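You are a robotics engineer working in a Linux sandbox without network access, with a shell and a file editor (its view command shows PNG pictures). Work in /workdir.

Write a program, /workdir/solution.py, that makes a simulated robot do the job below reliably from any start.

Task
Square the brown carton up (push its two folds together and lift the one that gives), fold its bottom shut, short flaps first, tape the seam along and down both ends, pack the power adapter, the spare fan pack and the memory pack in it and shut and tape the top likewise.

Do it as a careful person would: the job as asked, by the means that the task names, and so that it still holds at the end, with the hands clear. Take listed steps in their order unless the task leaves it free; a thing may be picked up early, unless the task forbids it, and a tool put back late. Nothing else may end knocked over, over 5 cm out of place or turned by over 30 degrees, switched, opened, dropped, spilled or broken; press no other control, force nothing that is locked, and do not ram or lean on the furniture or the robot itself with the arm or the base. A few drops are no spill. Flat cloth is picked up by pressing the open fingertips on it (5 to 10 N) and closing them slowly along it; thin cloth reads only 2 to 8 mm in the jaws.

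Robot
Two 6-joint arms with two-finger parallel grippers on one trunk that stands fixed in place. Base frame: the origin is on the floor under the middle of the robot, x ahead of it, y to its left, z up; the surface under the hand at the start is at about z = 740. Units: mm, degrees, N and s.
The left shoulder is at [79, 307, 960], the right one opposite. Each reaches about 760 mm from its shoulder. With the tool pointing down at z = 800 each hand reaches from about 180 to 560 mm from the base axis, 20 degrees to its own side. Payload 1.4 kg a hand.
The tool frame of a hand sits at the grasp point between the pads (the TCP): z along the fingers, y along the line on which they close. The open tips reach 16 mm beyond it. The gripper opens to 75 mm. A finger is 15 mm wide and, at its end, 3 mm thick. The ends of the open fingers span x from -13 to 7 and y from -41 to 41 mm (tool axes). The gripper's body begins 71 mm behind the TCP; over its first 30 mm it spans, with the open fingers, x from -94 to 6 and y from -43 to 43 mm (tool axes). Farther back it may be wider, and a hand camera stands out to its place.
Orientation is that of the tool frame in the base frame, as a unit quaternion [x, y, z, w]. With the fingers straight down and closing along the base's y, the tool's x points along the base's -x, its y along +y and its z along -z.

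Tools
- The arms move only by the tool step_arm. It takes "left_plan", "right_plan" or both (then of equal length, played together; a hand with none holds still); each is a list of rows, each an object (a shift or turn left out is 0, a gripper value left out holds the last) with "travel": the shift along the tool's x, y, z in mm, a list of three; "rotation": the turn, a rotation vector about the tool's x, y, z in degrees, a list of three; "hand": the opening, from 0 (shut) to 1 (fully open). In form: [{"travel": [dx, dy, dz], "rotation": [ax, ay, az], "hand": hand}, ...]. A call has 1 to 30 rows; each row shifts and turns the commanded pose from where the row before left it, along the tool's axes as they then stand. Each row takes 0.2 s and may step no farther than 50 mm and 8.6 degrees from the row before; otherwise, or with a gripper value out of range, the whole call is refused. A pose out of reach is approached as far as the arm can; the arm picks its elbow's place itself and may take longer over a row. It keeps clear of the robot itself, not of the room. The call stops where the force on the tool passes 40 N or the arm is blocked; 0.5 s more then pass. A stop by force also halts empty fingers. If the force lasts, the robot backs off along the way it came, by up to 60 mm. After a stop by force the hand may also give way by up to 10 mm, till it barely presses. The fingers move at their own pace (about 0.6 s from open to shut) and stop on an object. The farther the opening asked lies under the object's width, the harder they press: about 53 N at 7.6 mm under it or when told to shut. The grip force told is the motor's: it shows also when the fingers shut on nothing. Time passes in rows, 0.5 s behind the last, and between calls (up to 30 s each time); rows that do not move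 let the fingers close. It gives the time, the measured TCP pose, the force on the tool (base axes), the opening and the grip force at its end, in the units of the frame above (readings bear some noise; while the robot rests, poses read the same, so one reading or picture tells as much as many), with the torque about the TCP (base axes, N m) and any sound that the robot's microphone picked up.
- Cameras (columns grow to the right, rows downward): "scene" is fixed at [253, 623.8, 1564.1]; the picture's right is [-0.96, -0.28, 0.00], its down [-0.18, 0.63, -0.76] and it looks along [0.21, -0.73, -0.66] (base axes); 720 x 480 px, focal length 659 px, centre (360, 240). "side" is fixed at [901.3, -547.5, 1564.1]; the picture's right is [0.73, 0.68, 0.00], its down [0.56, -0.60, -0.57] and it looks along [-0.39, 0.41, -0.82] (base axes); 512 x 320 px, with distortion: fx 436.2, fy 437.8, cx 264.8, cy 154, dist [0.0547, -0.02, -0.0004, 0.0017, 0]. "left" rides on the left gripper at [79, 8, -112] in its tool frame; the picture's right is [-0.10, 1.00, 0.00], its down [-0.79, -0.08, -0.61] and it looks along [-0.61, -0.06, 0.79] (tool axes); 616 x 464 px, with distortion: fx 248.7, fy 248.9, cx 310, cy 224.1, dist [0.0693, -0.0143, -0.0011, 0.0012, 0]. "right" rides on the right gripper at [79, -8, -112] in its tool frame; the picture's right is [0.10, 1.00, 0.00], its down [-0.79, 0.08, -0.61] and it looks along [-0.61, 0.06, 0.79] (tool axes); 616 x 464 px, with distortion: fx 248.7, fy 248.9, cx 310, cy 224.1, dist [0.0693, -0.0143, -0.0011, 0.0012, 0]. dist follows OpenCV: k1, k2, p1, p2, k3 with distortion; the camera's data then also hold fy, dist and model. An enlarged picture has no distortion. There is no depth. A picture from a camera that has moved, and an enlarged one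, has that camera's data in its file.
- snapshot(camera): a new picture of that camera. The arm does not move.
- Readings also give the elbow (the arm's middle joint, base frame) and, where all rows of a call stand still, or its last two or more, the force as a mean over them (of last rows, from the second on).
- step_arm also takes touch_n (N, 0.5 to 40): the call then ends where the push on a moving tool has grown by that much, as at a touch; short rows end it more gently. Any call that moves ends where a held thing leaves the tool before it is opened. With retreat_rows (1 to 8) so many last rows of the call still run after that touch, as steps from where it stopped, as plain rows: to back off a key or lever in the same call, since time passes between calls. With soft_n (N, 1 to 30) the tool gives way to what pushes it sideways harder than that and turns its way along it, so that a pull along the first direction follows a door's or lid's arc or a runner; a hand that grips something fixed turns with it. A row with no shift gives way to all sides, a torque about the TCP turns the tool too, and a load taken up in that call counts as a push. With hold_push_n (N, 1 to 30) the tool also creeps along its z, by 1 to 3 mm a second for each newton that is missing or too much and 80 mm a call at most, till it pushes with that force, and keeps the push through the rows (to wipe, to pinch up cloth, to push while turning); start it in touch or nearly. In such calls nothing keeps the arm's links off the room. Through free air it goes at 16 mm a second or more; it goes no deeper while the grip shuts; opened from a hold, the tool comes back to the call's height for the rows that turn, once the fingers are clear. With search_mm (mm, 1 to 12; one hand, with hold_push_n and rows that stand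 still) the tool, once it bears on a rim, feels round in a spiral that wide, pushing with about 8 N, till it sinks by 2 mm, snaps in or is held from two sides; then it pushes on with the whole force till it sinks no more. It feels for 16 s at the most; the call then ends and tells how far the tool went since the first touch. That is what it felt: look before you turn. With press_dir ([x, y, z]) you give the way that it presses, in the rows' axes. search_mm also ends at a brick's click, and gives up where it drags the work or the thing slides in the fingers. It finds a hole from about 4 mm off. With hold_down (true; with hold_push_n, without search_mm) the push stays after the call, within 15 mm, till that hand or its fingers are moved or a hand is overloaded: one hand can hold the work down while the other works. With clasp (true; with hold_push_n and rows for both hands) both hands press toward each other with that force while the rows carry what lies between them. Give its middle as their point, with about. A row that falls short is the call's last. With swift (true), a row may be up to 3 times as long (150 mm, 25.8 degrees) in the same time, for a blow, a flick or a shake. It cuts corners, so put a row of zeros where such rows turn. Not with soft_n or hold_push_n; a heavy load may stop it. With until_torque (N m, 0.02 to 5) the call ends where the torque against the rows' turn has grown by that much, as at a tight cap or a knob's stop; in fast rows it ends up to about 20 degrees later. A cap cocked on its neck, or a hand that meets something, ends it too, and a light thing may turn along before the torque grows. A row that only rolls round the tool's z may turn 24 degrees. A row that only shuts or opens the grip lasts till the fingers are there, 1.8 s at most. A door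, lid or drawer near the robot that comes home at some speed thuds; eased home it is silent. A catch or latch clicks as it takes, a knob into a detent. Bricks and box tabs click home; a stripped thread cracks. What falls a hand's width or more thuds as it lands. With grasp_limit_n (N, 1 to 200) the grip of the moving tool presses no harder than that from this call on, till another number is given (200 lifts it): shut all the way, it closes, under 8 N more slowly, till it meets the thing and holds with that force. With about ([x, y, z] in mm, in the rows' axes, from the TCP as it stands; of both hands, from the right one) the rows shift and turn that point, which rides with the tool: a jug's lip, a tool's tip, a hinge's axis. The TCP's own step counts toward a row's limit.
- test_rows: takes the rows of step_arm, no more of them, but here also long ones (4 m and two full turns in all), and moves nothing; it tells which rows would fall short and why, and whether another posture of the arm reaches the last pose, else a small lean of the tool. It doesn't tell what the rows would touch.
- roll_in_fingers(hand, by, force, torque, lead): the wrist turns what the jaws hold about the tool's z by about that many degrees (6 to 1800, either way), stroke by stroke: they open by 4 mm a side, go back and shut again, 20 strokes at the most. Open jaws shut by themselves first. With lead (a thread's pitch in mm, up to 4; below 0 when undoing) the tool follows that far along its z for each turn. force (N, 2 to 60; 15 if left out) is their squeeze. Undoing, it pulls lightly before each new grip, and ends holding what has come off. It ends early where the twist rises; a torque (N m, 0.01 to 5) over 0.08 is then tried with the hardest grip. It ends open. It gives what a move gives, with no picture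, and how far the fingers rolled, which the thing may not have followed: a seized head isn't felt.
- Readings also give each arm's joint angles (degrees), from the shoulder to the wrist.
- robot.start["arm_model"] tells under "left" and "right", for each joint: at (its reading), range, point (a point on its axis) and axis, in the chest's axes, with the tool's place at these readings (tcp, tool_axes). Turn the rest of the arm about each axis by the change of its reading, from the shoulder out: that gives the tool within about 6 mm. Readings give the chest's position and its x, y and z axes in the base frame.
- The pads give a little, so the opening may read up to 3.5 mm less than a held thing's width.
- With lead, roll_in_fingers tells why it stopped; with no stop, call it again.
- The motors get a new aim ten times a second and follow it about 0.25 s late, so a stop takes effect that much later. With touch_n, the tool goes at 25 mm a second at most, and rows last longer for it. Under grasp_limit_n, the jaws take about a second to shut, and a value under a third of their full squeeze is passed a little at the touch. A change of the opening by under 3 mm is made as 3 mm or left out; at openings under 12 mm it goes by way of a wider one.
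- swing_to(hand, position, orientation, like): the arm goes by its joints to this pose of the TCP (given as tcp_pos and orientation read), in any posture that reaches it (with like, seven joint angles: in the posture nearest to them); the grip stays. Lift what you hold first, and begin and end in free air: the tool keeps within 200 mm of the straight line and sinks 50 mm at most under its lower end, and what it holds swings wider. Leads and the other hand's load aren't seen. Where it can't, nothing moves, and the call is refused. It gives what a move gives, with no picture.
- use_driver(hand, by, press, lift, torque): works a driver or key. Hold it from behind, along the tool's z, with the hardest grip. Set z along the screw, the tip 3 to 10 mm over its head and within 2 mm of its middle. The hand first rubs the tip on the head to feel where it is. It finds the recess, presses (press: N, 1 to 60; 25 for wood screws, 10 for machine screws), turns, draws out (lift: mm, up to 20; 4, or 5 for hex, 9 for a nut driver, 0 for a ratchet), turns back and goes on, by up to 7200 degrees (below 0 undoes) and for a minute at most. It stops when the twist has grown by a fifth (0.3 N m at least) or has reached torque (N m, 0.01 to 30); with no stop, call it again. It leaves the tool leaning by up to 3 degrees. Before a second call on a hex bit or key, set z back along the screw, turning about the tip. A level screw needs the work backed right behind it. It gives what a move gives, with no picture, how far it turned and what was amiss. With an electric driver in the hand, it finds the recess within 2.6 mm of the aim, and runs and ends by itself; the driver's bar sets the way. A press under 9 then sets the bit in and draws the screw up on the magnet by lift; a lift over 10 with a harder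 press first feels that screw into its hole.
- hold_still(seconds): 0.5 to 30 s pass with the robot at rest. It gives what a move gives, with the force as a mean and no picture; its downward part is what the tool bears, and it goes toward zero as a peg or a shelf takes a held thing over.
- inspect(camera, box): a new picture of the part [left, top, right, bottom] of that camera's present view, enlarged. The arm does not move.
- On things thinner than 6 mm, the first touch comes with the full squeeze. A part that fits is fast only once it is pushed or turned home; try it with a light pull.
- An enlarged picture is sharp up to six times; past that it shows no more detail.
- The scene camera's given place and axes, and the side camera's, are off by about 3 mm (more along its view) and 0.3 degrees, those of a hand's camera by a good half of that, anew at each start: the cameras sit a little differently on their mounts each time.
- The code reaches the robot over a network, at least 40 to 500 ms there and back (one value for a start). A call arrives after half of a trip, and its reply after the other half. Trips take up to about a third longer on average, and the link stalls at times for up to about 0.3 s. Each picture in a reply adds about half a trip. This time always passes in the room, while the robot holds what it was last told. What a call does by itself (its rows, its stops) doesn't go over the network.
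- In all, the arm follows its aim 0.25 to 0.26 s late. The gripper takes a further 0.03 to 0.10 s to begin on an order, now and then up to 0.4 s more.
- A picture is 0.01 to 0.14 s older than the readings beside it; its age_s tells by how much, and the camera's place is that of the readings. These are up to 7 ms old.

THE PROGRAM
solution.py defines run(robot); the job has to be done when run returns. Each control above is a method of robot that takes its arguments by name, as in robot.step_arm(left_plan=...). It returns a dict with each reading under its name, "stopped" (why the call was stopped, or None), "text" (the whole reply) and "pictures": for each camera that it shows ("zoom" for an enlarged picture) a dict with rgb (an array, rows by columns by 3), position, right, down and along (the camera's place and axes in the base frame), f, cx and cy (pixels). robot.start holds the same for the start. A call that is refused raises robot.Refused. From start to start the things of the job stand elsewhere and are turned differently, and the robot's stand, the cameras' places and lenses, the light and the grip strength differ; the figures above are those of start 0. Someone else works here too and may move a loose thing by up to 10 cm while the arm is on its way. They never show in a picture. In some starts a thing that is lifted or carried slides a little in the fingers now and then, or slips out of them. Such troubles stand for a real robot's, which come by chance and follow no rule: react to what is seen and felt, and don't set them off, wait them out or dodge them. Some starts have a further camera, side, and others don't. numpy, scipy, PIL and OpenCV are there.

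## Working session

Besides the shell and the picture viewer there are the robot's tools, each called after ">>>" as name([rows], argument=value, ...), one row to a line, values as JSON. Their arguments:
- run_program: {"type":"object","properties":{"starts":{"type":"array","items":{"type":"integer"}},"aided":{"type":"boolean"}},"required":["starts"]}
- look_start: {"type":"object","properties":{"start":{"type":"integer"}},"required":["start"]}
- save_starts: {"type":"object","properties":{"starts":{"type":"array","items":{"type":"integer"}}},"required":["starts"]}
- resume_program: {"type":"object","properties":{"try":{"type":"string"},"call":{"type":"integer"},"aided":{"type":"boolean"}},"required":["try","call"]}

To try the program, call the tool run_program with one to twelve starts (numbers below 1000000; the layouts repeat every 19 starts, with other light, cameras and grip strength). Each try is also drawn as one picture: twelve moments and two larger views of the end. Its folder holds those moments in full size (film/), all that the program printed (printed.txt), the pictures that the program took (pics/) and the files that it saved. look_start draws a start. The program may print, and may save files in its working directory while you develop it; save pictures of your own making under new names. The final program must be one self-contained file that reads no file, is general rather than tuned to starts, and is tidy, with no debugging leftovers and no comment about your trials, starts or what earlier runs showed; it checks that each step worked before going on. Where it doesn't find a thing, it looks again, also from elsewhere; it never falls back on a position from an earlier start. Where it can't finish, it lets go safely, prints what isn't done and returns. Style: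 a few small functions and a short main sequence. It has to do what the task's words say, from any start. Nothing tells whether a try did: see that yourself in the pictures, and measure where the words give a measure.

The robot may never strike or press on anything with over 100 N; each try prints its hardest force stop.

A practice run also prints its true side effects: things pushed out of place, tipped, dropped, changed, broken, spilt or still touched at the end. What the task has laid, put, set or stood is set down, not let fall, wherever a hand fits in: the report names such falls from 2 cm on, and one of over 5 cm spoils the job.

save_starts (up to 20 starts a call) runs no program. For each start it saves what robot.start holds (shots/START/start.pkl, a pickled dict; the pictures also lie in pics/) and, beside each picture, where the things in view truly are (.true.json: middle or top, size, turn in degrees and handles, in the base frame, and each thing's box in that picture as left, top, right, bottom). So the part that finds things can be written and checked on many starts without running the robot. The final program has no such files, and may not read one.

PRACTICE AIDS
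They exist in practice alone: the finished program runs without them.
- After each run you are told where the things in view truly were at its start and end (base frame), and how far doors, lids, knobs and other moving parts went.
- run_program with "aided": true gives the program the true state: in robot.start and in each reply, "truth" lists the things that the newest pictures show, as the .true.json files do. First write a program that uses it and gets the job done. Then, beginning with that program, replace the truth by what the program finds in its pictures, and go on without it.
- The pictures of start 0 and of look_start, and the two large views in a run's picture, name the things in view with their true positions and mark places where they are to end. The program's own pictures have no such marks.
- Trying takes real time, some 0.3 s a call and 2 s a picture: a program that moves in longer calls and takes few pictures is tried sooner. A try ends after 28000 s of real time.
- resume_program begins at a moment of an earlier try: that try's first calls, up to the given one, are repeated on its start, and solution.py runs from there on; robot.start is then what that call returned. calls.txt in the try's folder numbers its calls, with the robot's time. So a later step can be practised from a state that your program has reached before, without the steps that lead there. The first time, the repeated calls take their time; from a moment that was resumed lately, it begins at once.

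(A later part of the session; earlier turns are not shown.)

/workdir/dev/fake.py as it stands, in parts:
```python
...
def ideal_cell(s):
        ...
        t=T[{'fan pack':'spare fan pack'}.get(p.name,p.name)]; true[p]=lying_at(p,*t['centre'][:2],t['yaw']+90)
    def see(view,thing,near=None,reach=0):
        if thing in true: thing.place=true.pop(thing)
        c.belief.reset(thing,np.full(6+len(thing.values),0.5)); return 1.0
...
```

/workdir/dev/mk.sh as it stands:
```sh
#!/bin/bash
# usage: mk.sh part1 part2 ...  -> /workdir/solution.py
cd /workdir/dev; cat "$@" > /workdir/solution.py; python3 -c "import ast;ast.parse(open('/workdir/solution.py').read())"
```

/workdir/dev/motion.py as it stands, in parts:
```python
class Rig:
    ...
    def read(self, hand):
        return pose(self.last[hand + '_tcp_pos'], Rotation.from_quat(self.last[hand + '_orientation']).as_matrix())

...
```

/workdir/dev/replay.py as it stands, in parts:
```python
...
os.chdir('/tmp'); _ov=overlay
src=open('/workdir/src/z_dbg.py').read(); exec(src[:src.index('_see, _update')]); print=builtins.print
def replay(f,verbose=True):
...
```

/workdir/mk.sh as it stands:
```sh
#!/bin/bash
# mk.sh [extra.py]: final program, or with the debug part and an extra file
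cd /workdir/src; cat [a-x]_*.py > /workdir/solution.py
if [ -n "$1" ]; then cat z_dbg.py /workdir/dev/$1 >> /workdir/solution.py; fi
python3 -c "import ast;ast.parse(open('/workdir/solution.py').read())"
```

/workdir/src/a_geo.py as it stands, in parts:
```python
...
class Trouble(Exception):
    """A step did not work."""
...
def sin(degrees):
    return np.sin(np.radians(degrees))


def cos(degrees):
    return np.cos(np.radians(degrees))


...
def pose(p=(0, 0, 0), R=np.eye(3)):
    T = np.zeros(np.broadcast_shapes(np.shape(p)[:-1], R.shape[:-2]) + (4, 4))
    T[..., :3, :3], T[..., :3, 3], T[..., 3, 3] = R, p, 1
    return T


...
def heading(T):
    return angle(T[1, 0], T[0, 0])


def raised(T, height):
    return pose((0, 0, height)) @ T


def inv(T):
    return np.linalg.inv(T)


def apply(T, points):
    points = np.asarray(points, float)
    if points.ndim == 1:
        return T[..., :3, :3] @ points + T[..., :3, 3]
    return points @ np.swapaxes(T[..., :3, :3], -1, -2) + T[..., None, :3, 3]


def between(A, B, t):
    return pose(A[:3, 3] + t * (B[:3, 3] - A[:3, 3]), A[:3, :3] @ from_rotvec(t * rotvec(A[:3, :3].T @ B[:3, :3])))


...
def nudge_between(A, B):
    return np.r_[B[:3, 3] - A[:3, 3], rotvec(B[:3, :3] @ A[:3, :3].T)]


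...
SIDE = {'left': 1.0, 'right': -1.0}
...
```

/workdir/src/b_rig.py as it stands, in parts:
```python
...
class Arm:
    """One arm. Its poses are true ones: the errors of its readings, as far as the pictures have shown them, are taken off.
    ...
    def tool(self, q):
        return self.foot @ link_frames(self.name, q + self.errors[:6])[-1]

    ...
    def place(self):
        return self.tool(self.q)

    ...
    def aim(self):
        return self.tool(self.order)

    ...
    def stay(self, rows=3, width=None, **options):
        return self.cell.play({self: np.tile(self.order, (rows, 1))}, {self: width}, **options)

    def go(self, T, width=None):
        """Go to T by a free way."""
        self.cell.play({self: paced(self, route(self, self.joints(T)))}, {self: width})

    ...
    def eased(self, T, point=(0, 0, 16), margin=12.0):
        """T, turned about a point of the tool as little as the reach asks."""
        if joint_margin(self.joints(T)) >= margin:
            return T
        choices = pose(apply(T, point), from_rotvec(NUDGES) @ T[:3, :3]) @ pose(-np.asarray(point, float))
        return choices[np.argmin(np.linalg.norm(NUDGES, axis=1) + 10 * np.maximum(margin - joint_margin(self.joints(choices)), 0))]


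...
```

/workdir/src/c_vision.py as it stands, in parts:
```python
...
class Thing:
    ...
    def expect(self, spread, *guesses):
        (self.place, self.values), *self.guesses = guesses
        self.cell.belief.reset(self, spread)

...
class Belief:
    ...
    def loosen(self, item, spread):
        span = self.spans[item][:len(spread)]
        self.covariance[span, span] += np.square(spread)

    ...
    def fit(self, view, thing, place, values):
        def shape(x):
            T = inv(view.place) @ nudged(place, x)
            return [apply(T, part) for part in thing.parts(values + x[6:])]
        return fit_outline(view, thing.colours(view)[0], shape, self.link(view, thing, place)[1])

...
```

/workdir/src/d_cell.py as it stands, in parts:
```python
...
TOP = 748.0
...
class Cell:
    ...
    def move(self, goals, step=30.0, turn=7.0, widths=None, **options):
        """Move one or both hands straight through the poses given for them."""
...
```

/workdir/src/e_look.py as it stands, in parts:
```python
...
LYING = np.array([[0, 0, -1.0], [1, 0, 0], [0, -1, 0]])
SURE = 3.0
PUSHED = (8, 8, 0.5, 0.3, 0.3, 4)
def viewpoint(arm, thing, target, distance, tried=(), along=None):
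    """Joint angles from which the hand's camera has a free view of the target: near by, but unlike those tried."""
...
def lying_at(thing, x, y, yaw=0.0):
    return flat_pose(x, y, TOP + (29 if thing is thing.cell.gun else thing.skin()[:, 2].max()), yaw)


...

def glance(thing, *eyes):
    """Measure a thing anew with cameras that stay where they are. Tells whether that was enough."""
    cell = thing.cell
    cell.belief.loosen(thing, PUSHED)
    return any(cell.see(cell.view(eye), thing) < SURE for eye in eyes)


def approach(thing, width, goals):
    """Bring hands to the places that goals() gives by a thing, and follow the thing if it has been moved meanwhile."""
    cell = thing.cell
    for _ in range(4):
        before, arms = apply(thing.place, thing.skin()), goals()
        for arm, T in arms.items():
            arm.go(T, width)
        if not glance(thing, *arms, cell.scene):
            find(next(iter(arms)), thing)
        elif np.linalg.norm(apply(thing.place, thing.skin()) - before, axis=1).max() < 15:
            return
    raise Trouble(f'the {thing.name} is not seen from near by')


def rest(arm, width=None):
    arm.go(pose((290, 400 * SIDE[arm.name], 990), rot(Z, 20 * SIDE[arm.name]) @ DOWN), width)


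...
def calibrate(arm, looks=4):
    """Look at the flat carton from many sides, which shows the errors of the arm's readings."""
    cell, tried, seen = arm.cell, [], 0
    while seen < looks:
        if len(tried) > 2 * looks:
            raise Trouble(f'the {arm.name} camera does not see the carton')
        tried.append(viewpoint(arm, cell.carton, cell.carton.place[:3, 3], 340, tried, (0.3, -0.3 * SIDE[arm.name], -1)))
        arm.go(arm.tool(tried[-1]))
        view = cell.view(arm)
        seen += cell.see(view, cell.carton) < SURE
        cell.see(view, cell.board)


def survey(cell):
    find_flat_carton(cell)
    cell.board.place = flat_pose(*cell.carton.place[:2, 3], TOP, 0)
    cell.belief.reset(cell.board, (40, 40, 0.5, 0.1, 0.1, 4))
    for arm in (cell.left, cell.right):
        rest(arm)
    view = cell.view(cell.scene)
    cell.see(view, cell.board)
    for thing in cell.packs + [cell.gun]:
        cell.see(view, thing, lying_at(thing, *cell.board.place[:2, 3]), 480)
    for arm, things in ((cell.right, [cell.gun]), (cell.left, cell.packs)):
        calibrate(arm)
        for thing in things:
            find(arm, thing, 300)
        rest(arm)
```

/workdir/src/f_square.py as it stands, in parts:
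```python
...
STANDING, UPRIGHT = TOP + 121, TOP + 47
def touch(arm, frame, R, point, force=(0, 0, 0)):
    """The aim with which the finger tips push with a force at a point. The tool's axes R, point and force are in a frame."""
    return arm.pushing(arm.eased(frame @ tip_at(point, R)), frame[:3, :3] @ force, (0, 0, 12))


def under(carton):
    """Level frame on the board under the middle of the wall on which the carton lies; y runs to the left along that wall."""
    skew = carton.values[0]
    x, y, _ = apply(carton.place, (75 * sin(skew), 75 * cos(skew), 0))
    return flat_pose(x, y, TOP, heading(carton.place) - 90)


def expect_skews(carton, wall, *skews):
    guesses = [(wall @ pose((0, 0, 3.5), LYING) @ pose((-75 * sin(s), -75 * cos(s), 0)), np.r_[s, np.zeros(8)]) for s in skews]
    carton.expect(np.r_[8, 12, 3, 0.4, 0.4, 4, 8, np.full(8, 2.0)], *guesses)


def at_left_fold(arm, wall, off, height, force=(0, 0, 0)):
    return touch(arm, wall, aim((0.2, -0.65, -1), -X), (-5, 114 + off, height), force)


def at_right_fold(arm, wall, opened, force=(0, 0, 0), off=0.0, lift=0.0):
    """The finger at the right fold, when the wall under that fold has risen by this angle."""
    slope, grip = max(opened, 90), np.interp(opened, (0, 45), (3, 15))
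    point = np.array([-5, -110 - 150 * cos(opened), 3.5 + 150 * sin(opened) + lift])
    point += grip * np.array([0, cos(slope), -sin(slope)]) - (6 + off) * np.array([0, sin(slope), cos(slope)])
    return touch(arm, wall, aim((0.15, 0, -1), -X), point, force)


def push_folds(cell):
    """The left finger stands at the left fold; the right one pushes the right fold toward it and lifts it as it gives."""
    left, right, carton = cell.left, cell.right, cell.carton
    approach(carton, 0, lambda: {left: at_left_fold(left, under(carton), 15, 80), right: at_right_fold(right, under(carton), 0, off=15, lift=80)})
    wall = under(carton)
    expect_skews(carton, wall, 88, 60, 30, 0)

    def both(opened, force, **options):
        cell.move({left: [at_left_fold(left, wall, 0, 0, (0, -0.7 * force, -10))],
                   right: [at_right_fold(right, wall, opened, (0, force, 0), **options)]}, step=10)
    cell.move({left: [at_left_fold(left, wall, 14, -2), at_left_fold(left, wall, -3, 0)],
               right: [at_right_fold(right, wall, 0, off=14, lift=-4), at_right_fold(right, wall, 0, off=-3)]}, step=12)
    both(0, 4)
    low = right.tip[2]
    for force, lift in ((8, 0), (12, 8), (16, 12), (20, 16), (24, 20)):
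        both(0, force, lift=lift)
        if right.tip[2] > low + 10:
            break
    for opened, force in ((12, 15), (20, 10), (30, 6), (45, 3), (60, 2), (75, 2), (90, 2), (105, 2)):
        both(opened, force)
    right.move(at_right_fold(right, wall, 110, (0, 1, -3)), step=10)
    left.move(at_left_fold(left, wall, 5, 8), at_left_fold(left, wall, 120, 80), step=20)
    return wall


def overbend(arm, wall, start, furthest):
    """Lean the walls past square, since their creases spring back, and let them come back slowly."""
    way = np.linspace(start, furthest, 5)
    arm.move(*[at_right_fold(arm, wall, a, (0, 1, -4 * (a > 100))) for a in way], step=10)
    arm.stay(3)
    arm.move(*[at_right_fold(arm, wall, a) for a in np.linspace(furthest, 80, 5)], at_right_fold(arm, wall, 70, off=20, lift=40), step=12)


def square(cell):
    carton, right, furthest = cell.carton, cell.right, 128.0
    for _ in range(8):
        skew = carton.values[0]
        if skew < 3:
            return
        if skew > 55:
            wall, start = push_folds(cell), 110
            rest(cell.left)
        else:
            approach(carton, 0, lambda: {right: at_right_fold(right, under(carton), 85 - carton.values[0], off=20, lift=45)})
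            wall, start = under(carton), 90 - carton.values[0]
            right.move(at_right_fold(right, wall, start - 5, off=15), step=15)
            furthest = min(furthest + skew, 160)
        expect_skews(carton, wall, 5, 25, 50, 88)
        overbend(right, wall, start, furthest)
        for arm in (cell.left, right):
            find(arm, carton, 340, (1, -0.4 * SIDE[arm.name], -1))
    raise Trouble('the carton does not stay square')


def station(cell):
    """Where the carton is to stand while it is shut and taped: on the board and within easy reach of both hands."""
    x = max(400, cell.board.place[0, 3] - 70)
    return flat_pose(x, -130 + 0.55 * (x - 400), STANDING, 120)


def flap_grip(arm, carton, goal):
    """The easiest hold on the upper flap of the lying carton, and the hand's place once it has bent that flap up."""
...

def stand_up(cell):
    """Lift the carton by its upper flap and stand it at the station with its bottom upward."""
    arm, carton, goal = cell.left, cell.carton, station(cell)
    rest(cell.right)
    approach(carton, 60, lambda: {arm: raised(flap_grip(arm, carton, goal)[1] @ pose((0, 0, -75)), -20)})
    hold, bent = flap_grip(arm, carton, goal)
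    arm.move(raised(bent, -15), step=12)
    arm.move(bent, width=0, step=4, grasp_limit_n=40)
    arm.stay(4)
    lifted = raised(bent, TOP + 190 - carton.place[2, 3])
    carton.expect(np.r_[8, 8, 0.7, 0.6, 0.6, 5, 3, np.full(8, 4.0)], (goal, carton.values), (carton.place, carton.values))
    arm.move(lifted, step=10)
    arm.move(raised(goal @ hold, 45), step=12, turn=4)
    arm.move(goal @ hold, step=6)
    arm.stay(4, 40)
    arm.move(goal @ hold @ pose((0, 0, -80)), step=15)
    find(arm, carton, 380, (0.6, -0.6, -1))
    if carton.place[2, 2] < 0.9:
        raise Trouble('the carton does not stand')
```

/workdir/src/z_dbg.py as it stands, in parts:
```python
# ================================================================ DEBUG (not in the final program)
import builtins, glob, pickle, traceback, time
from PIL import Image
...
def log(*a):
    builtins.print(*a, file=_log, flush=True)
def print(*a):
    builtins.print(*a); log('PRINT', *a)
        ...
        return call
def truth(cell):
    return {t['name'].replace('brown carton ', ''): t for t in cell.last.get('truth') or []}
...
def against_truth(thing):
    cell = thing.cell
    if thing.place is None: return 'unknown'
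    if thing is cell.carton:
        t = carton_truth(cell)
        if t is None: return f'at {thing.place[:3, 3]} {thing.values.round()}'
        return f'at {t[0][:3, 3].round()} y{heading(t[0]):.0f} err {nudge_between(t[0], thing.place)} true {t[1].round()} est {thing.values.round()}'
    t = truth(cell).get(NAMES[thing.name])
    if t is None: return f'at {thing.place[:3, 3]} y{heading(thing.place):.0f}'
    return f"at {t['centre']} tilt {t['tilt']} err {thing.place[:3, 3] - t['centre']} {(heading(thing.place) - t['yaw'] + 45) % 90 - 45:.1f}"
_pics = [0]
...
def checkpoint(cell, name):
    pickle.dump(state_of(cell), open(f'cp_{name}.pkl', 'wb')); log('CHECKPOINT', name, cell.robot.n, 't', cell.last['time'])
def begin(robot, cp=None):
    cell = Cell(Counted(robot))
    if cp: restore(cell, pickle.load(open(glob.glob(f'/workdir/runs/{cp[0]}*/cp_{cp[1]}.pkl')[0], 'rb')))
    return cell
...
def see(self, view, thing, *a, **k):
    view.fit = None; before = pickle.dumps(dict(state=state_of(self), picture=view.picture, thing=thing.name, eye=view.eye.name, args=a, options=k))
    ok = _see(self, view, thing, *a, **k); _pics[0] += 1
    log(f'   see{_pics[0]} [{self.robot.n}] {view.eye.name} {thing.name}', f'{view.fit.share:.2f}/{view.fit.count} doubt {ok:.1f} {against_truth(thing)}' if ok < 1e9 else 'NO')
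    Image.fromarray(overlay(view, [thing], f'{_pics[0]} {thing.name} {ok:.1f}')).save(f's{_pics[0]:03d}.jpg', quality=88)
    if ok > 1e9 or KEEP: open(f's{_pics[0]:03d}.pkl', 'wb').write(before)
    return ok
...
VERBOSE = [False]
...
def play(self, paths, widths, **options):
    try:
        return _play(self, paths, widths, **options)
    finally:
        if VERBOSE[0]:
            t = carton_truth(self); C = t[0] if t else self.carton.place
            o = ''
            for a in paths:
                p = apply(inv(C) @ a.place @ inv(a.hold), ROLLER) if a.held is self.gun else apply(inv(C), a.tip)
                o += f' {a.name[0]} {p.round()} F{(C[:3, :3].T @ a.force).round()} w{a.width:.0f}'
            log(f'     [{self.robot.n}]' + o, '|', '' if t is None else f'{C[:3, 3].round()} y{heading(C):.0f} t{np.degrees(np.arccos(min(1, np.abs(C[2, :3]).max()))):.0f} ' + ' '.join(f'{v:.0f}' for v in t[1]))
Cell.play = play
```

View /workdir/v/a.png

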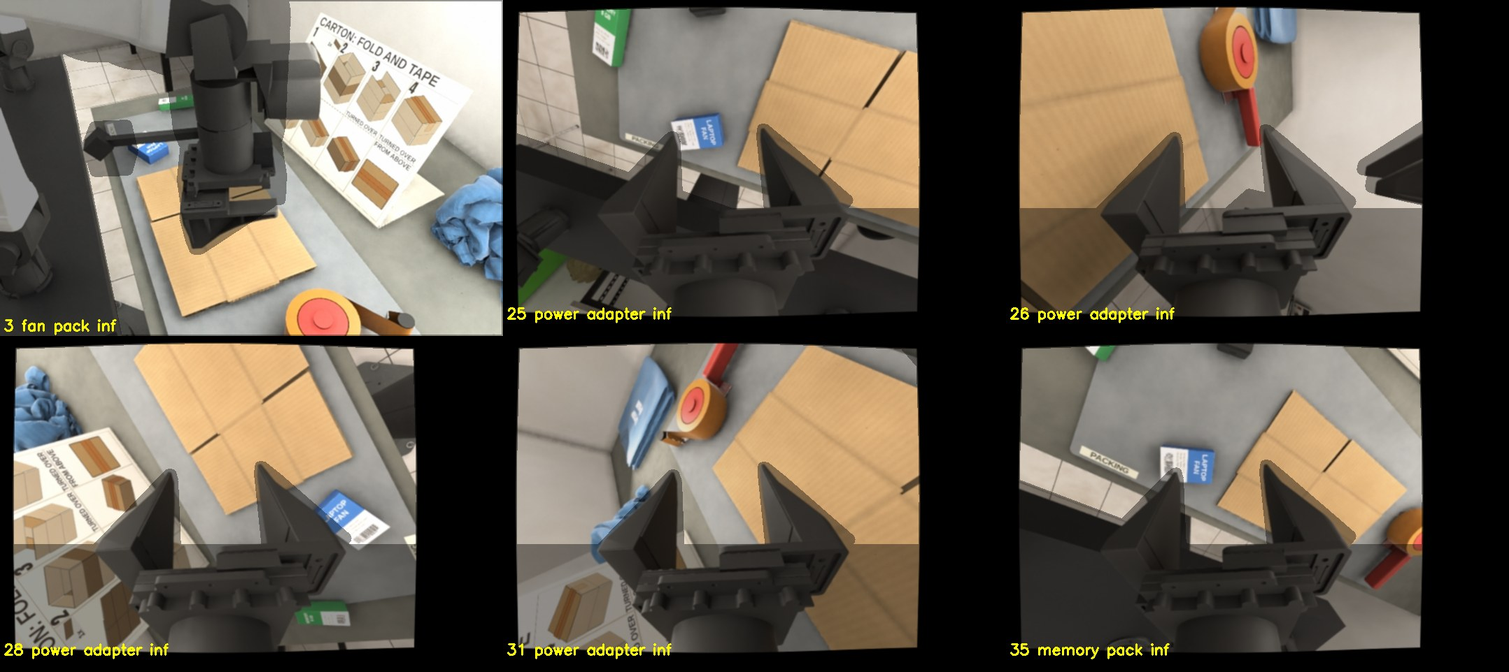

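```bash
cd /workdir && cat > ed.py <<'EOF'
def sub(f, a, b):
    f = '/workdir/src/' + f if '/' not in f else f
    s = open(f).read(); assert s.count(a) == 1, (f, a[:60], s.count(a)); open(f, 'w').write(s.replace(a, b))
def func(f, name, text, indent=''):
    """Replace a whole def."""
    import re
    f = '/workdir/src/' + f
    L = open(f).read().split('\n')
    i = [k for k, l in enumerate(L) if l.startswith(f'{indent}def {name}(')]; assert len(i) == 1, (name, i); i = i[0]
    j = i + 1
    while j < len(L) and (L[j] == '' or L[j].startswith(indent + ' ')): j += 1
    while L[j - 1] == '': j -= 1
    L[i:j] = text.strip('\n').split('\n') if text.strip() else []
    open(f, 'w').write(re.sub(r'\n{4,}', '\n\n\n', '\n'.join(L)))
EOF
python3 - <<'EOF'
exec(open('/workdir/ed.py').read())
f='e_look.py'
sub(f,"SURE = 3.0","SURE = 4.0")
func(f,'find','''
def find(arm, thing, distance=260, along=None, sure=SURE):
    """Look with a hand's camera, from one place after another, till the thing's place is known well."""
    cell, tried = arm.cell, []
    cell.belief.loosen(thing, PUSHED)
    spots = itertools.cycle(SIDE[arm.name] * np.array([(70, 320, 0), (-40, 300, 0), (0, 0, 0), (0, -250, 0)]))
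    for attempt in range(8):
        near, away = thing.place, distance + 20 * attempt
        if near is None or (attempt > 3 and thing is not cell.carton):
            near, away = lying_at(thing, *apply(cell.board.place, next(spots))[:2]), 420
        tried.append(viewpoint(arm, thing, near[:3, 3], away, tried, along))
        arm.go(arm.tool(tried[-1]))
        view = cell.view(arm)
        doubt = cell.see(view, thing, near, 280)
        spot_packs(view, near)
        if doubt < sure:
            return
        if attempt % 2:
            cell.see(cell.view(cell.scene), thing, near, 450)
    raise Trouble(f'the {thing.name} is not found')


def spot_packs(view, near):
    """Search a view for the packs whose places are not known."""
    for pack in view.cell.packs:
        if pack.place is None:
            view.cell.see(view, pack, lying_at(pack, *near[:2, 3]), 480)
'''.replace('def spot_packs(view, near)','def spot_packs(cell, view, near)').replace('view.cell.','cell.').replace('spot_packs(view, near)','spot_packs(cell, view, near)'))
func(f,'glance','''
def glance(thing, *eyes):
    """Measure a thing anew with cameras that stay where they are. Tells whether one of them saw it."""
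    cell = thing.cell
    cell.belief.loosen(thing, PUSHED)
    return min(cell.see(cell.view(eye), thing) for eye in eyes) < 2.5 * SURE
''')
sub(f,"glance(thing, *arms, cell.scene)","glance(thing, cell.scene, *arms)")
sub(f,'''        cell.see(view, cell.board)


def survey''','''        cell.see(view, cell.board)
        spot_packs(cell, view, cell.board.place)


def survey''')
sub(f,'''    for thing in cell.packs + [cell.gun]:
        cell.see(view, thing, lying_at(thing, *cell.board.place[:2, 3]), 480)
''','''    cell.see(view, cell.gun, lying_at(cell.gun, *cell.board.place[:2, 3]), 480)
    spot_packs(cell, view, cell.board.place)
''')
sub(f,"find(arm, thing, 300)\n","find(arm, thing, 300, sure=1.5 * SURE)\n")
f='f_square.py'
func(f,'push_folds','''
def push_folds(cell):
    """The left finger stands at the left fold; the right one pushes the right fold toward it and lifts it as it gives."""
    left, right, carton = cell.left, cell.right, cell.carton
    start = max(88 - carton.values[0], 0)
    approach(carton, 0, lambda: {left: at_left_fold(left, under(carton), 20, 80),
                                 right: at_right_fold(right, under(carton), start, off=20, lift=70)})
    wall = under(carton)
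    expect_skews(carton, wall, 0, 25, 50, 88)

    def push(opened, force):
        cell.move({left: [at_left_fold(left, wall, 0, 0, (0, -0.4 * force, -13))],
                   right: [at_right_fold(right, wall, opened, (0, force, 0))]}, step=10)
    cell.move({left: [at_left_fold(left, wall, 14, -2), at_left_fold(left, wall, -2, 0)],
               right: [at_right_fold(right, wall, start, off=14, lift=-4), at_right_fold(right, wall, start, off=-2)]}, step=12)
    push(start, 3)
    for opened, force in ((0, 9), (12, 12), (30, 12), (45, 12), (60, 12), (60, 16), (60, 20), (60, 24)) if start < 20 else ():
        push(opened, force)
        if np.linalg.norm(left.tip - right.tip) < 350:
            break
    for opened in (30, 50, 70, 85, 100):
        if -110 - 150 * cos(opened) > apply(inv(wall), right.tip)[1] - 10:
            push(opened, 1.5)
    if np.linalg.norm(left.tip - right.tip) > 290:
        raise Trouble('the folds do not give')
    left.move(at_left_fold(left, wall, 5, 8), at_left_fold(left, wall, 130, 130), step=20)
    return wall
''')
func(f,'overbend','''
def on_top(arm, wall, opened, force=(0, 0, 0), lift=0.0):
    """The finger on the upper wall, when the walls under it stand at this angle to the board."""
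    return touch(arm, wall, aim((0.25, -0.25, -1), -X), (0, 35 - 150 * cos(opened), 7 + 150 * sin(opened) + lift), force)


def overbend(cell, wall, start, furthest):
    """Draw the upper wall past square, since the creases spring back, and let it come back slowly."""
    left, right, way = cell.left, cell.right, np.sign(furthest - start)
    left.go(on_top(left, wall, start, lift=60))
    left.move(on_top(left, wall, start, lift=10), on_top(left, wall, start, (0, way, -5)), step=10)
    right.move(pose((0, -70, 50)) @ right.aim)
    left.move(*[on_top(left, wall, a, (0, 2 * way, -6)) for a in np.linspace(start, furthest, 6)], step=8)
    left.stay(6)
    left.move(*[on_top(left, wall, a, (0, 0, -3)) for a in np.linspace(furthest, 91, 6)], on_top(left, wall, 91, lift=40), step=8)
''')
func(f,'square','''
def square(cell):
    carton, furthest = cell.carton, 136.0
    for _ in range(5):
        skew = carton.values[0]
        if abs(skew) < 4:
            return
        if skew > 18:
            wall, start = push_folds(cell), 100
        else:
            rest(cell.right)
            wall, start = under(carton), 90 - skew
            furthest = min(furthest + skew, 142) if skew > 0 else 75 + skew
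            expect_skews(carton, wall, 0, 25, 50, 88)
        overbend(cell, wall, start, furthest)
        rest(cell.right)
        find(cell.left, carton, 340, (1, -0.4, -1), 0.7 * SURE)
    raise Trouble('the carton does not stay square')
''')
func(f,'stand_up','''
def stand_up(cell):
    """Lift the carton by its upper flap and stand it at the station with its bottom upward."""
    arm, carton, goal = cell.left, cell.carton, station(cell)
    approach(carton, 60, lambda: {arm: raised(flap_grip(arm, carton, goal)[1] @ pose((0, 0, -75)), -20)})
    hold, bent = flap_grip(arm, carton, goal)
    arm.move(raised(bent, -15), step=12)
    arm.move(bent, width=0, step=4, grasp_limit_n=40)
    arm.stay(4)
    hanging = bent @ inv(hold)
    hanging[2, 3] = TOP + 195
    carton.expect(np.r_[8, 8, 0.7, 0.6, 0.6, 5, 6, np.full(8, 4.0)], (goal, carton.values), (carton.place, carton.values))
    arm.move(*[between(hanging, raised(goal, 60), t) @ hold for t in np.linspace(0, 1, 5)], step=12, turn=4)
    arm.move(raised(goal, -1) @ hold, step=6)
    arm.stay(4, 40)
    arm.move(goal @ hold @ pose((0, 0, -80)), step=15)
    find(arm, carton, 380, (0.6, -0.6, -1))
    if carton.place[2, 2] < 0.9:
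        raise Trouble('the carton does not stand')
''')
f='z_dbg.py'
sub(f,'''        return f'at {t[0][:3, 3].round()} y{heading(t[0]):.0f} err {nudge_between(t[0], thing.place)} true {t[1].round()} est {thing.values.round()}\'''',
'''        return f'err {ints(nudge_between(t[0], thing.place)[[0, 1, 2, 5]])} T {ints(t[1][:5])} E {ints(thing.values[:5])}\'''')
sub(f,'''    return f"at {t['centre']} tilt {t['tilt']} err {thing.place[:3, 3] - t['centre']} {(heading''','''    return f"err {ints(thing.place[:3, 3] - t['centre'])} {(heading''')
sub(f,"def truth(cell):","def ints(v): return ','.join('?' if x != x else str(int(round(x))) for x in v)\ndef truth(cell):")
sub(f,"o += f' {a.name[0]} {p.round()} F{(C[:3, :3].T @ a.force).round()} w{a.width:.0f}'","o += f' {a.name[0]} {ints(p)} F{ints(C[:3, :3].T @ a.force)}' + (f' w{a.width:.0f}' if a.width > 1 else '')")
sub(f,"f'{C[:3, 3].round()} y{heading(C):.0f} t{np.degrees(np.arccos(min(1, np.abs(C[2, :3]).max()))):.0f} ' + ' '.join(f'{v:.0f}' for v in t[1]))","f'{ints(C[:3, 3])} y{heading(C):.0f} t{np.degrees(np.arccos(min(1, np.abs(C[2, :3]).max()))):.0f} ' + ints(t[1][:5]))")
sub(f,"log(f'     [{self.robot.n}]' + o","log(f'[{self.robot.n}]' + o")
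sub(f,"log(f'   see{_pics[0]} [{self.robot.n}] {view.eye.name} {thing.name}', f'{view.fit.share:.2f}/{view.fit.count} doubt {ok:.1f}","log(f'see{_pics[0]} {view.eye.name} {thing.name}', f'{view.fit.share:.2f}/{view.fit.count} d{ok:.1f}")
sub(f,"        if VERBOSE[0]:","        if VERBOSE[0] and sys._getframe(1).f_code.co_name != 'go':")
sub(f,"import builtins, glob,","import sys, builtins, glob,")
EOF
cat > src/g_flaps.py <<'EOF'


# ---------------------------------------------------------------- shutting the flaps

def at(arm, R, point, force=(0, 0, 0)):
    """As touch, in the carton's frame."""
    carton = arm.cell.carton
    return touch(arm, carton.place, R, point + X * point[1] * sin(carton.values[0]), force)


def expect_flaps(carton, *choices):
    """After work on the upper flaps: their angles are near one of these sets, and the carton may have slid."""
    guesses = [(carton.place, np.r_[carton.values[0], flaps, carton.values[5:]]) for flaps in (*choices, carton.values[1:5])]
    carton.expect(np.r_[6, 6, 0.7, 0.6, 0.6, 3, 3, np.full(4, 10.0), np.full(4, 2.0)], *guesses)


def wedge(arm, R, out, fold, along, slope=41, inset=22, lean=22):
    """The aim that holds a flap at an angle by a steep push on its edge, which does not shift the light carton.

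    out is the way that the flap's wall faces; slope is that of the finger's flank, inset how far the tip lies past the edge."""
    hinge, spring = (111.75 * out + 41.5 * Z, 240) if out[0] else (76.7 * out + 45.5 * Z, 420)
    flank, lean = max(fold, slope), np.clip(90 - fold, 0, lean)
    point = hinge + 76 * (Z * cos(fold) - out * sin(fold)) + along * np.abs(np.cross(out, Z))
    point += inset * (out * sin(flank) - Z * cos(flank)) + 4 * (out * cos(flank) + Z * sin(flank))
    force = spring * np.clip(0.4 + fold / 25, 0, 1) / ((76 if fold < slope else 76 - inset) * max(sin(fold + lean), 0.3))
    return at(arm, R, point, -force * (out * sin(lean) + Z * cos(lean)))


def fold_short(cell, out):
    arm, R = cell.right, aim(0.47 * out + (0, -0.05, -1), Y)
    approach(cell.carton, 0, lambda: {arm: at(arm, R, 130 * out + (0, 15, 165))})
    arm.move(at(arm, R, 132 * out + (0, 15, 105)), step=15)
    arm.move(*[wedge(arm, R, out, fold, 15) for fold in np.arange(0, 91, 7.5)], step=8)
    arm.move(wedge(arm, R, out, 70, 15), at(arm, R, 100 * out + (0, 15, 100)), at(arm, R, 105 * out + (0, 15, 160)), step=15)


def crease_left_flap(cell):
    """Push the left flap down into the carton and pinch it against its wall, so that it springs back no further than level."""
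    arm, R = cell.right, aim(-Z, Y)

    def jaws(x, z, force=0):
        return at(arm, R, (x, 22, z), (0, 0, -force))
    approach(cell.carton, 75, lambda: {arm: jaws(125, 160)})
    arm.move(jaws(125, 105), step=15)
    arm.move(jaws(120, 90), jaws(102, 72, 2), jaws(98, 58, 3), jaws(96, 45, 4), jaws(96, 5, 4), step=8)
    for width in (45, 10):
        arm.move(*[jaws(116 - width / 2, 3, 4)] * 4, step=4, width=width, grasp_limit_n=30)
    arm.move(*[jaws(96, 10)] * 3, step=8, width=75)
    arm.move(jaws(96, 50), jaws(100, 155), step=12)


def fold_long(cell, out):
    """The left finger folds a long flap down and stays on it. Returns the poses by which it leaves."""
    arm, R = cell.left, aim(0.45 * out + (-0.8, 0, -0.42), -Z)
    folds = [wedge(arm, R, out, fold, 55, 58, 20, 16) for fold in np.arange(0, 91, 7.5)]
    arm.go(at(arm, R, 97 * out + (65, 0, 165)), 0)
    arm.move(at(arm, R, 99 * out + (55, 0, 125)), step=15)
    arm.move(*folds, step=8)
    return folds[8], at(arm, R, 50 * out + (55, 0, 115)), at(arm, R, 40 * out + (100, 0, 155))


def shut_flaps(cell):
    """Fold the short flaps, then the long ones over them. These stay ajar till they are taped."""
    left, right, carton = cell.left, cell.right, cell.carton
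    rest(left)
    fold_short(cell, X)
    expect_flaps(carton, (50, *carton.values[2:5]))
    crease_left_flap(cell)
    expect_flaps(carton, (90, *carton.values[2:5]))
    fold_short(cell, -X)
    expect_flaps(carton, (90, 50, *carton.values[3:5]))
    find(left, carton, 400, (0.3, -0.8, -1))
    R = aim((0, -0.3, -1), Y)
    approach(carton, 0, lambda: {right: at(right, R, (-95, -22, 160))})
    right.move(at(right, R, (-95, -22, 110)), step=15)
    right.move(*[wedge(right, R, -X, fold, -22, 0, 18) for fold in (40, 60, 80, 95)], step=8)
    leaving = fold_long(cell, Y)
    right.move(at(right, R, (-60, -22, 160)))
    left.move(*leaving, step=10)
    expect_flaps(carton, (90, 85, 50, carton.values[4]))
    find(right, carton, 380, (0.3, 0.8, -1))
    left.move(*fold_long(cell, -Y), step=10)
    expect_flaps(carton, (90, 85, 55, 50))
    find(right, carton, 380, (0.3, 0.8, -1))
EOF
cat > dev/x2.py <<'EOF'
def run(robot):
    cell = begin(robot)
    try:
        survey(cell); checkpoint(cell, 'surveyed'); VERBOSE[0] = True
        square(cell); checkpoint(cell, 'square')
        stand_up(cell); checkpoint(cell, 'standing')
        shut_flaps(cell); checkpoint(cell, 'shut')
    except Exception: log(traceback.format_exc())
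EOF
cat > dev/t8.py <<'EOF'
exec(open('/workdir/dev/fake.py').read())
import traceback
for s in range(19):
    c=ideal_cell(s); t0=time.time(); low=[99,99]; big={}
    rows=Arm.rows; eased=Arm.eased
    def e(self,T,*a,**k):
        E=eased(self,T,*a,**k); n=[f.name for f in traceback.extract_stack() if f.name in ('fold_short','crease_left_flap','fold_long','shut_flaps','square')][-1]
        big[n]=max(big.get(n,0),round(np.linalg.norm(nudge_between(T,E)[3:]))); return E
    Arm.eased=e
    try:
        survey(c)
        square(c); stand_up(c); shut_flaps(c); a=big; big={}
        c.carton.place[2,3]=UPRIGHT; c.carton.values=np.r_[0,np.zeros(4),np.full(4,90.)]; shut_flaps(c)
        print(s,a,list(big.values()),c.robot.rows,c.robot.calls,c.robot.pics,round(time.time()-t0))
    except Trouble as e: print(s,e,[(f.name,f.lineno) for f in traceback.extract_tb(e.__traceback__)[1:4]])
    Arm.eased=eased
EOF
sed -i 's/def see(view,thing,near=None,reach=0):/def see(view,thing,near=None,reach=0):\n        thing.guesses=[]/' dev/fake.py; python3 dev/t8.py
```

```text
0 the folds do not give [('square', 88), ('push_folds', 60)]
1 the folds do not give [('square', 88), ('push_folds', 60)]
2 the folds do not give [('square', 88), ('push_folds', 60)]
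3 the folds do not give [('square', 88), ('push_folds', 60)]
4 the folds do not give [('square', 88), ('push_folds', 60)]
5 the folds do not give [('square', 88), ('push_folds', 60)]
6 the folds do not give [('square', 88), ('push_folds', 60)]
7 {'square': 0, 'fold_short': 11, 'crease_left_flap': 18, 'shut_flaps': 5, 'fold_long': 0} [0, 7, 0, 0] 1219 110 42 3
8 the folds do not give [('square', 88), ('push_folds', 60)]
9 the folds do not give [('square', 88), ('push_folds', 60)]
10 the folds do not give [('square', 88), ('push_folds', 60)]
11 the folds do not give [('square', 88), ('push_folds', 60)]
12 the folds do not give [('square', 88), ('push_folds', 60)]
13 the folds do not give [('square', 88), ('push_folds', 60)]
14 the folds do not give [('square', 88), ('push_folds', 60)]
15 the folds do not give [('square', 88), ('push_folds', 60)]
16 the folds do not give [('square', 88), ('push_folds', 60)]
17 the folds do not give [('square', 88), ('push_folds', 60)]
18 the folds do not give [('square', 88), ('push_folds', 60)]
```

```bash
cd /workdir && python3 - <<'EOF'
exec(open('/workdir/ed.py').read())
sub('f_square.py','''    push(start, 3)
    for opened, force in ((0, 9), (12, 12), (30, 12), (45, 12), (60, 12), (60, 16), (60, 20), (60, 24)) if start < 20 else ():
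        push(opened, force)
        if np.linalg.norm(left.tip - right.tip) < 350:
            break
    for opened in (30, 50, 70, 85, 100):
        if -110 - 150 * cos(opened) > apply(inv(wall), right.tip)[1] - 10:
            push(opened, 1.5)
''','''    for more, force in ((0, 3), (0, 9), (12, 12), (30, 12), (45, 12), (60, 12), (60, 16), (60, 20), (60, 24)):
        push(start + more, force)
        if np.linalg.norm(left.tip - right.tip) < 355:
            break
    for opened in np.linspace(start + more, 100, 5)[1:]:
        push(opened, 1.5)
''')
EOF
python3 dev/t8.py
```

```text
0 the folds do not give [('square', 86), ('push_folds', 58)]
1 the folds do not give [('square', 86), ('push_folds', 58)]
2 the folds do not give [('square', 86), ('push_folds', 58)]
3 the folds do not give [('square', 86), ('push_folds', 58)]
4 the folds do not give [('square', 86), ('push_folds', 58)]
5 the folds do not give [('square', 86), ('push_folds', 58)]
6 the folds do not give [('square', 86), ('push_folds', 58)]
7 {'square': 0, 'fold_short': 11, 'crease_left_flap': 18, 'shut_flaps': 5, 'fold_long': 0} [0, 7, 0, 0] 1221 109 42 3
8 the folds do not give [('square', 86), ('push_folds', 58)]
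9 the folds do not give [('square', 86), ('push_folds', 58)]
10 the folds do not give [('square', 86), ('push_folds', 58)]
11 the folds do not give [('square', 86), ('push_folds', 58)]
12 the folds do not give [('square', 86), ('push_folds', 58)]
13 the folds do not give [('square', 86), ('push_folds', 58)]
14 the folds do not give [('square', 86), ('push_folds', 58)]
15 the folds do not give [('square', 86), ('push_folds', 58)]
16 the folds do not give [('square', 86), ('push_folds', 58)]
17 the folds do not give [('square', 86), ('push_folds', 58)]
18 the folds do not give [('square', 86), ('push_folds', 58)]
```

```bash
cd /workdir && python3 - <<'EOF'
exec(open('/workdir/ed.py').read())
sub('f_square.py',"np.linalg.norm(left.tip - right.tip) > 290","np.linalg.norm((left.tip - right.tip)[:2]) > 255")
EOF
python3 dev/t8.py; ./mk.sh x2.py
```

```text
0 {'square': 21, 'fold_short': 14, 'crease_left_flap': 21, 'shut_flaps': 10, 'fold_long': 0} [5, 11, 0, 0] 1195 110 42 3
1 {'square': 0, 'fold_short': 11, 'crease_left_flap': 18, 'shut_flaps': 5, 'fold_long': 0} [0, 7, 0, 0] 1219 109 42 3
2 {'square': 0, 'fold_short': 11, 'crease_left_flap': 18, 'shut_flaps': 5, 'fold_long': 0} [0, 7, 0, 0] 1238 110 42 4
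3 {'square': 5, 'fold_short': 14, 'crease_left_flap': 21, 'shut_flaps': 10, 'fold_long': 0} [5, 11, 0, 0] 1227 110 42 3
4 {'square': 0, 'fold_short': 11, 'crease_left_flap': 18, 'shut_flaps': 5, 'fold_long': 0} [0, 7, 0, 0] 1217 109 42 3
5 {'square': 7, 'fold_short': 14, 'crease_left_flap': 21, 'shut_flaps': 10, 'fold_long': 0} [5, 7, 0, 0] 1215 112 42 4
6 the folds do not give [('square', 86), ('push_folds', 58)]
7 {'square': 0, 'fold_short': 11, 'crease_left_flap': 18, 'shut_flaps': 5, 'fold_long': 0} [0, 7, 0, 0] 1221 109 42 3
8 the folds do not give [('square', 86), ('push_folds', 58)]
9 {'square': 25, 'fold_short': 19, 'crease_left_flap': 25, 'shut_flaps': 15, 'fold_long': 0} [11, 14, 5, 0] 1237 111 42 4
10 {'square': 14, 'fold_short': 11, 'crease_left_flap': 18, 'shut_flaps': 5, 'fold_long': 0} [0, 7, 0, 0] 1234 110 42 3
11 {'square': 0, 'fold_short': 11, 'crease_left_flap': 18, 'shut_flaps': 5, 'fold_long': 0} [0, 7, 0, 0] 1232 110 42 3
12 {'square': 10, 'fold_short': 11, 'crease_left_flap': 18, 'shut_flaps': 5, 'fold_long': 0} [0, 7, 0, 0] 1242 110 42 3
13 {'square': 7, 'fold_short': 14, 'crease_left_flap': 21, 'shut_flaps': 7, 'fold_long': 0} [5, 7, 0, 0] 1215 112 42 4
14 {'square': 14, 'fold_short': 14, 'crease_left_flap': 21, 'shut_flaps': 10, 'fold_long': 0} [5, 11, 0, 0] 1221 110 42 3
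15 {'square': 0, 'fold_short': 11, 'crease_left_flap': 18, 'shut_flaps': 5, 'fold_long': 0} [0, 7, 0, 0] 1224 110 42 3
16 {'square': 21, 'fold_short': 18, 'crease_left_flap': 25, 'shut_flaps': 15, 'fold_long': 0} [11, 14, 5, 0] 1215 109 42 4
17 {'square': 0, 'fold_short': 11, 'crease_left_flap': 18, 'shut_flaps': 5, 'fold_long': 0} [0, 7, 0, 0] 1210 110 42 3
18 {'square': 0, 'fold_short': 11, 'crease_left_flap': 18, 'shut_flaps': 5, 'fold_long': 0} [0, 7, 0, 0] 1222 109 42 3
```

>>> run_program(starts=[12,17], aided=true)

```text
start 12: the program ran to its end; ended at 108 s after 52 calls; force stops 0; side effects: pk board is still touched; parcel back is still touched; parcel left is still touched; picture: runs/060_start12/film.png
truly, at the start (base frame, mm): brown carton middle [420.0, -173.0, 750.0], turned -90.0 degrees; power adapter middle [542.0, 14.0, 763.0], turned -87.0 degrees; brown carton inside top [380.0, -173.0, 826.0], turned -90.0 degrees; spare fan pack middle [433.0, 142.0, 761.0], turned 56.0 degrees; memory pack middle [590.0, 101.0, 758.0], turned -62.0 degrees; brown carton back bottom flap middle [335.0, -323.0, 759.0], turned to 0.0 degrees (shut 90.0, open 0.0); brown carton front bottom flap middle [336.0, -173.0, 750.0], turned to 0.0 degrees (shut 90.0, open 0.0); brown carton left bottom flap middle [340.0, -138.0, 756.0], turned to 0.0 degrees (shut 90.0, open 0.0); brown carton right bottom flap middle [339.0, -358.0, 752.0], turned to -0.0 degrees (shut 90.0, open 0.0); brown carton back wall middle [419.0, -323.0, 759.0], turned to 178.0 degrees (shut 90.0, open 0.0); brown carton left wall middle [420.0, -138.0, 756.0], turned to 2.0 degrees (shut 90.0, open 0.0); grey work board middle [449.0, -248.0, 744.0],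 turned -90.0 degrees; brown carton right wall middle [419.0, -358.0, 752.0], turned to 2.0 degrees (shut 90.0, open 0.0); brown carton back top flap middle [503.0, -323.0, 759.0], turned to 0.0 degrees (shut 90.0, open 0.0); brown carton front top flap middle [503.0, -173.0, 750.0], turned to 0.0 degrees (shut 90.0, open 0.0); brown carton left top flap middle [500.0, -138.0, 756.0], turned to 0.0 degrees (shut 90.0, open 0.0)
truly, at the end (base frame, mm): brown carton middle [433.0, -142.0, 802.0], turned -85.0 degrees; power adapter middle [542.0, 14.0, 763.0], turned -87.0 degrees; brown carton inside top [392.0, -109.0, 870.0], turned -85.0 degrees; spare fan pack middle [433.0, 142.0, 761.0], turned 56.0 degrees; memory pack middle [590.0, 101.0, 758.0], turned -62.0 degrees; brown carton left wall middle [430.0, -108.0, 791.0], turned to 2.1 degrees (shut 90.0, open 0.0); brown carton right wall middle [447.0, -304.0, 891.0], turned to 2.1 degrees (shut 90.0, open 0.0); brown carton left bottom flap middle [351.0, -114.0, 793.0], turned to -0.1 degrees (shut 90.0, open 0.0); brown carton right bottom flap middle [367.0, -310.0, 893.0], turned to -0.0 degrees (shut 90.0, open 0.0); brown carton back wall middle [444.0, -270.0, 880.0], turned to 177.9 degrees (shut 90.0, open 0.0); brown carton left top flap middle [510.0, -102.0, 790.0], turned to 0.0 degrees (shut 90.0, open 0.0); brown carton right top flap middle [527.0, -298.0, 889.0], turned to -0.0 degrees (shut 90.0, open 0.0); brown carton front bottom flap middle [350.0, -148.0, 804.0], turned to 0.5 degrees (shut 90.0, open 0.0); brown carton back bottom flap middle [361.0, -276.0, 882.0], turned to 0.0 degrees (shut 90.0, open 0.0); brown carton front top flap middle [517.0, -136.0, 800.0], turned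 to 0.1 degrees (shut 90.0, open 0.0); brown carton back top flap middle [528.0, -263.0, 879.0], turned to 0.0 degrees (shut 90.0, open 0.0)
truly, parts that move: brown carton back bottom flap turns from 90 (shut) to 0 (open) degrees: 0 at the start, 0 to 0 on the way, 0 at the end; brown carton front bottom flap turns from 90 (shut) to 0 (open) degrees: 0 at the start, 0 to 0.5 on the way, 0.5 at the end; brown carton left bottom flap turns from 90 (shut) to 0 (open) degrees: 0 at the start, -0.1 to 0 on the way, -0.1 at the end; brown carton right bottom flap turns from 90 (shut) to 0 (open) degrees: -0 at the start, -0 to -0 on the way, -0 at the end; brown carton back wall turns from 90 (shut) to 0 (open) degrees: 178 at the start, 177.9 to 178 on the way, 177.9 at the end; brown carton left wall turns from 90 (shut) to 0 (open) degrees: 2 at the start, 2 to 2.1 on the way, 2.1 at the end; brown carton right wall turns from 90 (shut) to 0 (open) degrees: 2 at the start, 2 to 2.1 on the way, 2.1 at the end; brown carton back top flap turns from 90 (shut) to 0 (open) degrees: 0 at the start, 0 to 0 on the way, 0 at the end

start 17: the program ran to its end; ended at 179 s after 92 calls; force stops 0; side effects: none; picture: runs/060_start17/film.png
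truly, at the start (base frame, mm): brown carton middle [380.0, -155.0, 750.0], turned -90.0 degrees; power adapter middle [521.0, 80.0, 763.0], turned 72.0 degrees; brown carton inside top [340.0, -155.0, 826.0], turned -90.0 degrees; spare fan pack middle [333.0, 8.0, 761.0], turned -106.0 degrees; memory pack middle [347.0, 149.0, 758.0], turned 93.0 degrees; brown carton front bottom flap middle [296.0, -155.0, 750.0], turned to 0.0 degrees (shut 90.0, open 0.0); brown carton left bottom flap middle [300.0, -120.0, 756.0], turned to 0.0 degrees (shut 90.0, open 0.0); brown carton left wall middle [380.0, -120.0, 756.0], turned to 2.0 degrees (shut 90.0, open 0.0); brown carton back wall middle [380.0, -305.0, 759.0], turned to 178.0 degrees (shut 90.0, open 0.0); brown carton back bottom flap middle [296.0, -305.0, 759.0], turned to 0.0 degrees (shut 90.0, open 0.0); grey work board middle [410.0, -230.0, 744.0], turned -90.0 degrees; brown carton front top flap middle [464.0, -155.0, 750.0], turned to 0.0 degrees (shut 90.0, open 0.0); brown carton right bottom flap middle [300.0, -340.0, 752.0], turned to -0.0 degrees (shut 90.0, open 0.0); brown carton right wall middle [380.0, -340.0, 752.0], turned to 2.0 degrees (shut 90.0, open 0.0); brown carton left top flap middle [460.0, -120.0, 756.0], turned to 0.0 degrees (shut 90.0, open 0.0); brown carton back top flap middle [464.0, -305.0, 759.0], turned to 0.0 degrees (shut 90.0, open 0.0)
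truly, at the end (base frame, mm): brown carton middle [399.0, -149.0, 750.0], turned -93.0 degrees; power adapter middle [521.0, 80.0, 763.0], turned 72.0 degrees; brown carton inside top [359.0, -147.0, 826.0], turned -93.0 degrees; spare fan pack middle [321.0, 32.0, 761.0], turned -87.0 degrees; memory pack middle [347.0, 149.0, 758.0], turned 93.0 degrees; brown carton right bottom flap middle [311.0, -294.0, 815.0], turned to -0.0 degrees (shut 90.0, open 0.0); brown carton back bottom flap middle [311.0, -220.0, 882.0], turned to 1.6 degrees (shut 90.0, open 0.0); brown carton right wall middle [391.0, -298.0, 816.0], turned to 59.7 degrees (shut 90.0, open 0.0); brown carton back wall middle [395.0, -224.0, 883.0], turned to 120.3 degrees (shut 90.0, open 0.0); brown carton right top flap middle [471.0, -302.0, 815.0], turned to -0.0 degrees (shut 90.0, open 0.0); brown carton back top flap middle [478.0, -228.0, 883.0], turned to 0.0 degrees (shut 90.0, open 0.0); red tape gun middle [406.0, -538.0, 777.0], turned 6.0 degrees; brown carton left bottom flap middle [323.0, -71.0, 817.0], turned to -0.1 degrees (shut 90.0, open 0.0); grey work board middle [410.0, -230.0, 744.0], turned -90.0 degrees; brown carton left wall middle [402.0, -75.0, 817.0], turned to 59.7 degrees (shut 90.0, open 0.0); brown carton front bottom flap middle [315.0, -144.0, 751.0], turned to 1.3 degrees (shut 90.0, open 0.0)
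truly, parts that move: brown carton front bottom flap turns from 90 (shut) to 0 (open) degrees: 0 at the start, 0 to 4.9 on the way, 1.3 at the end; brown carton left bottom flap turns from 90 (shut) to 0 (open) degrees: 0 at the start, -0.1 to 0 on the way, -0.1 at the end; brown carton left wall turns from 90 (shut) to 0 (open) degrees: 2 at the start, 2 to 135 on the way, 59.7 at the end; brown carton back wall turns from 90 (shut) to 0 (open) degrees: 178 at the start, 45 to 178 on the way, 120.3 at the end; brown carton back bottom flap turns from 90 (shut) to 0 (open) degrees: 0 at the start, 0 to 4.4 on the way, 1.6 at the end; brown carton front top flap turns from 90 (shut) to 0 (open) degrees: 0 at the start, 0 to 0.1 on the way, 0.1 at the end; brown carton right bottom flap turns from 90 (shut) to 0 (open) degrees: -0 at the start, -0 to -0 on the way, -0 at the end; brown carton right wall turns from 90 (shut) to 0 (open) degrees: 2 at the start, 2 to 135 on the way, 59.7 at the end
```

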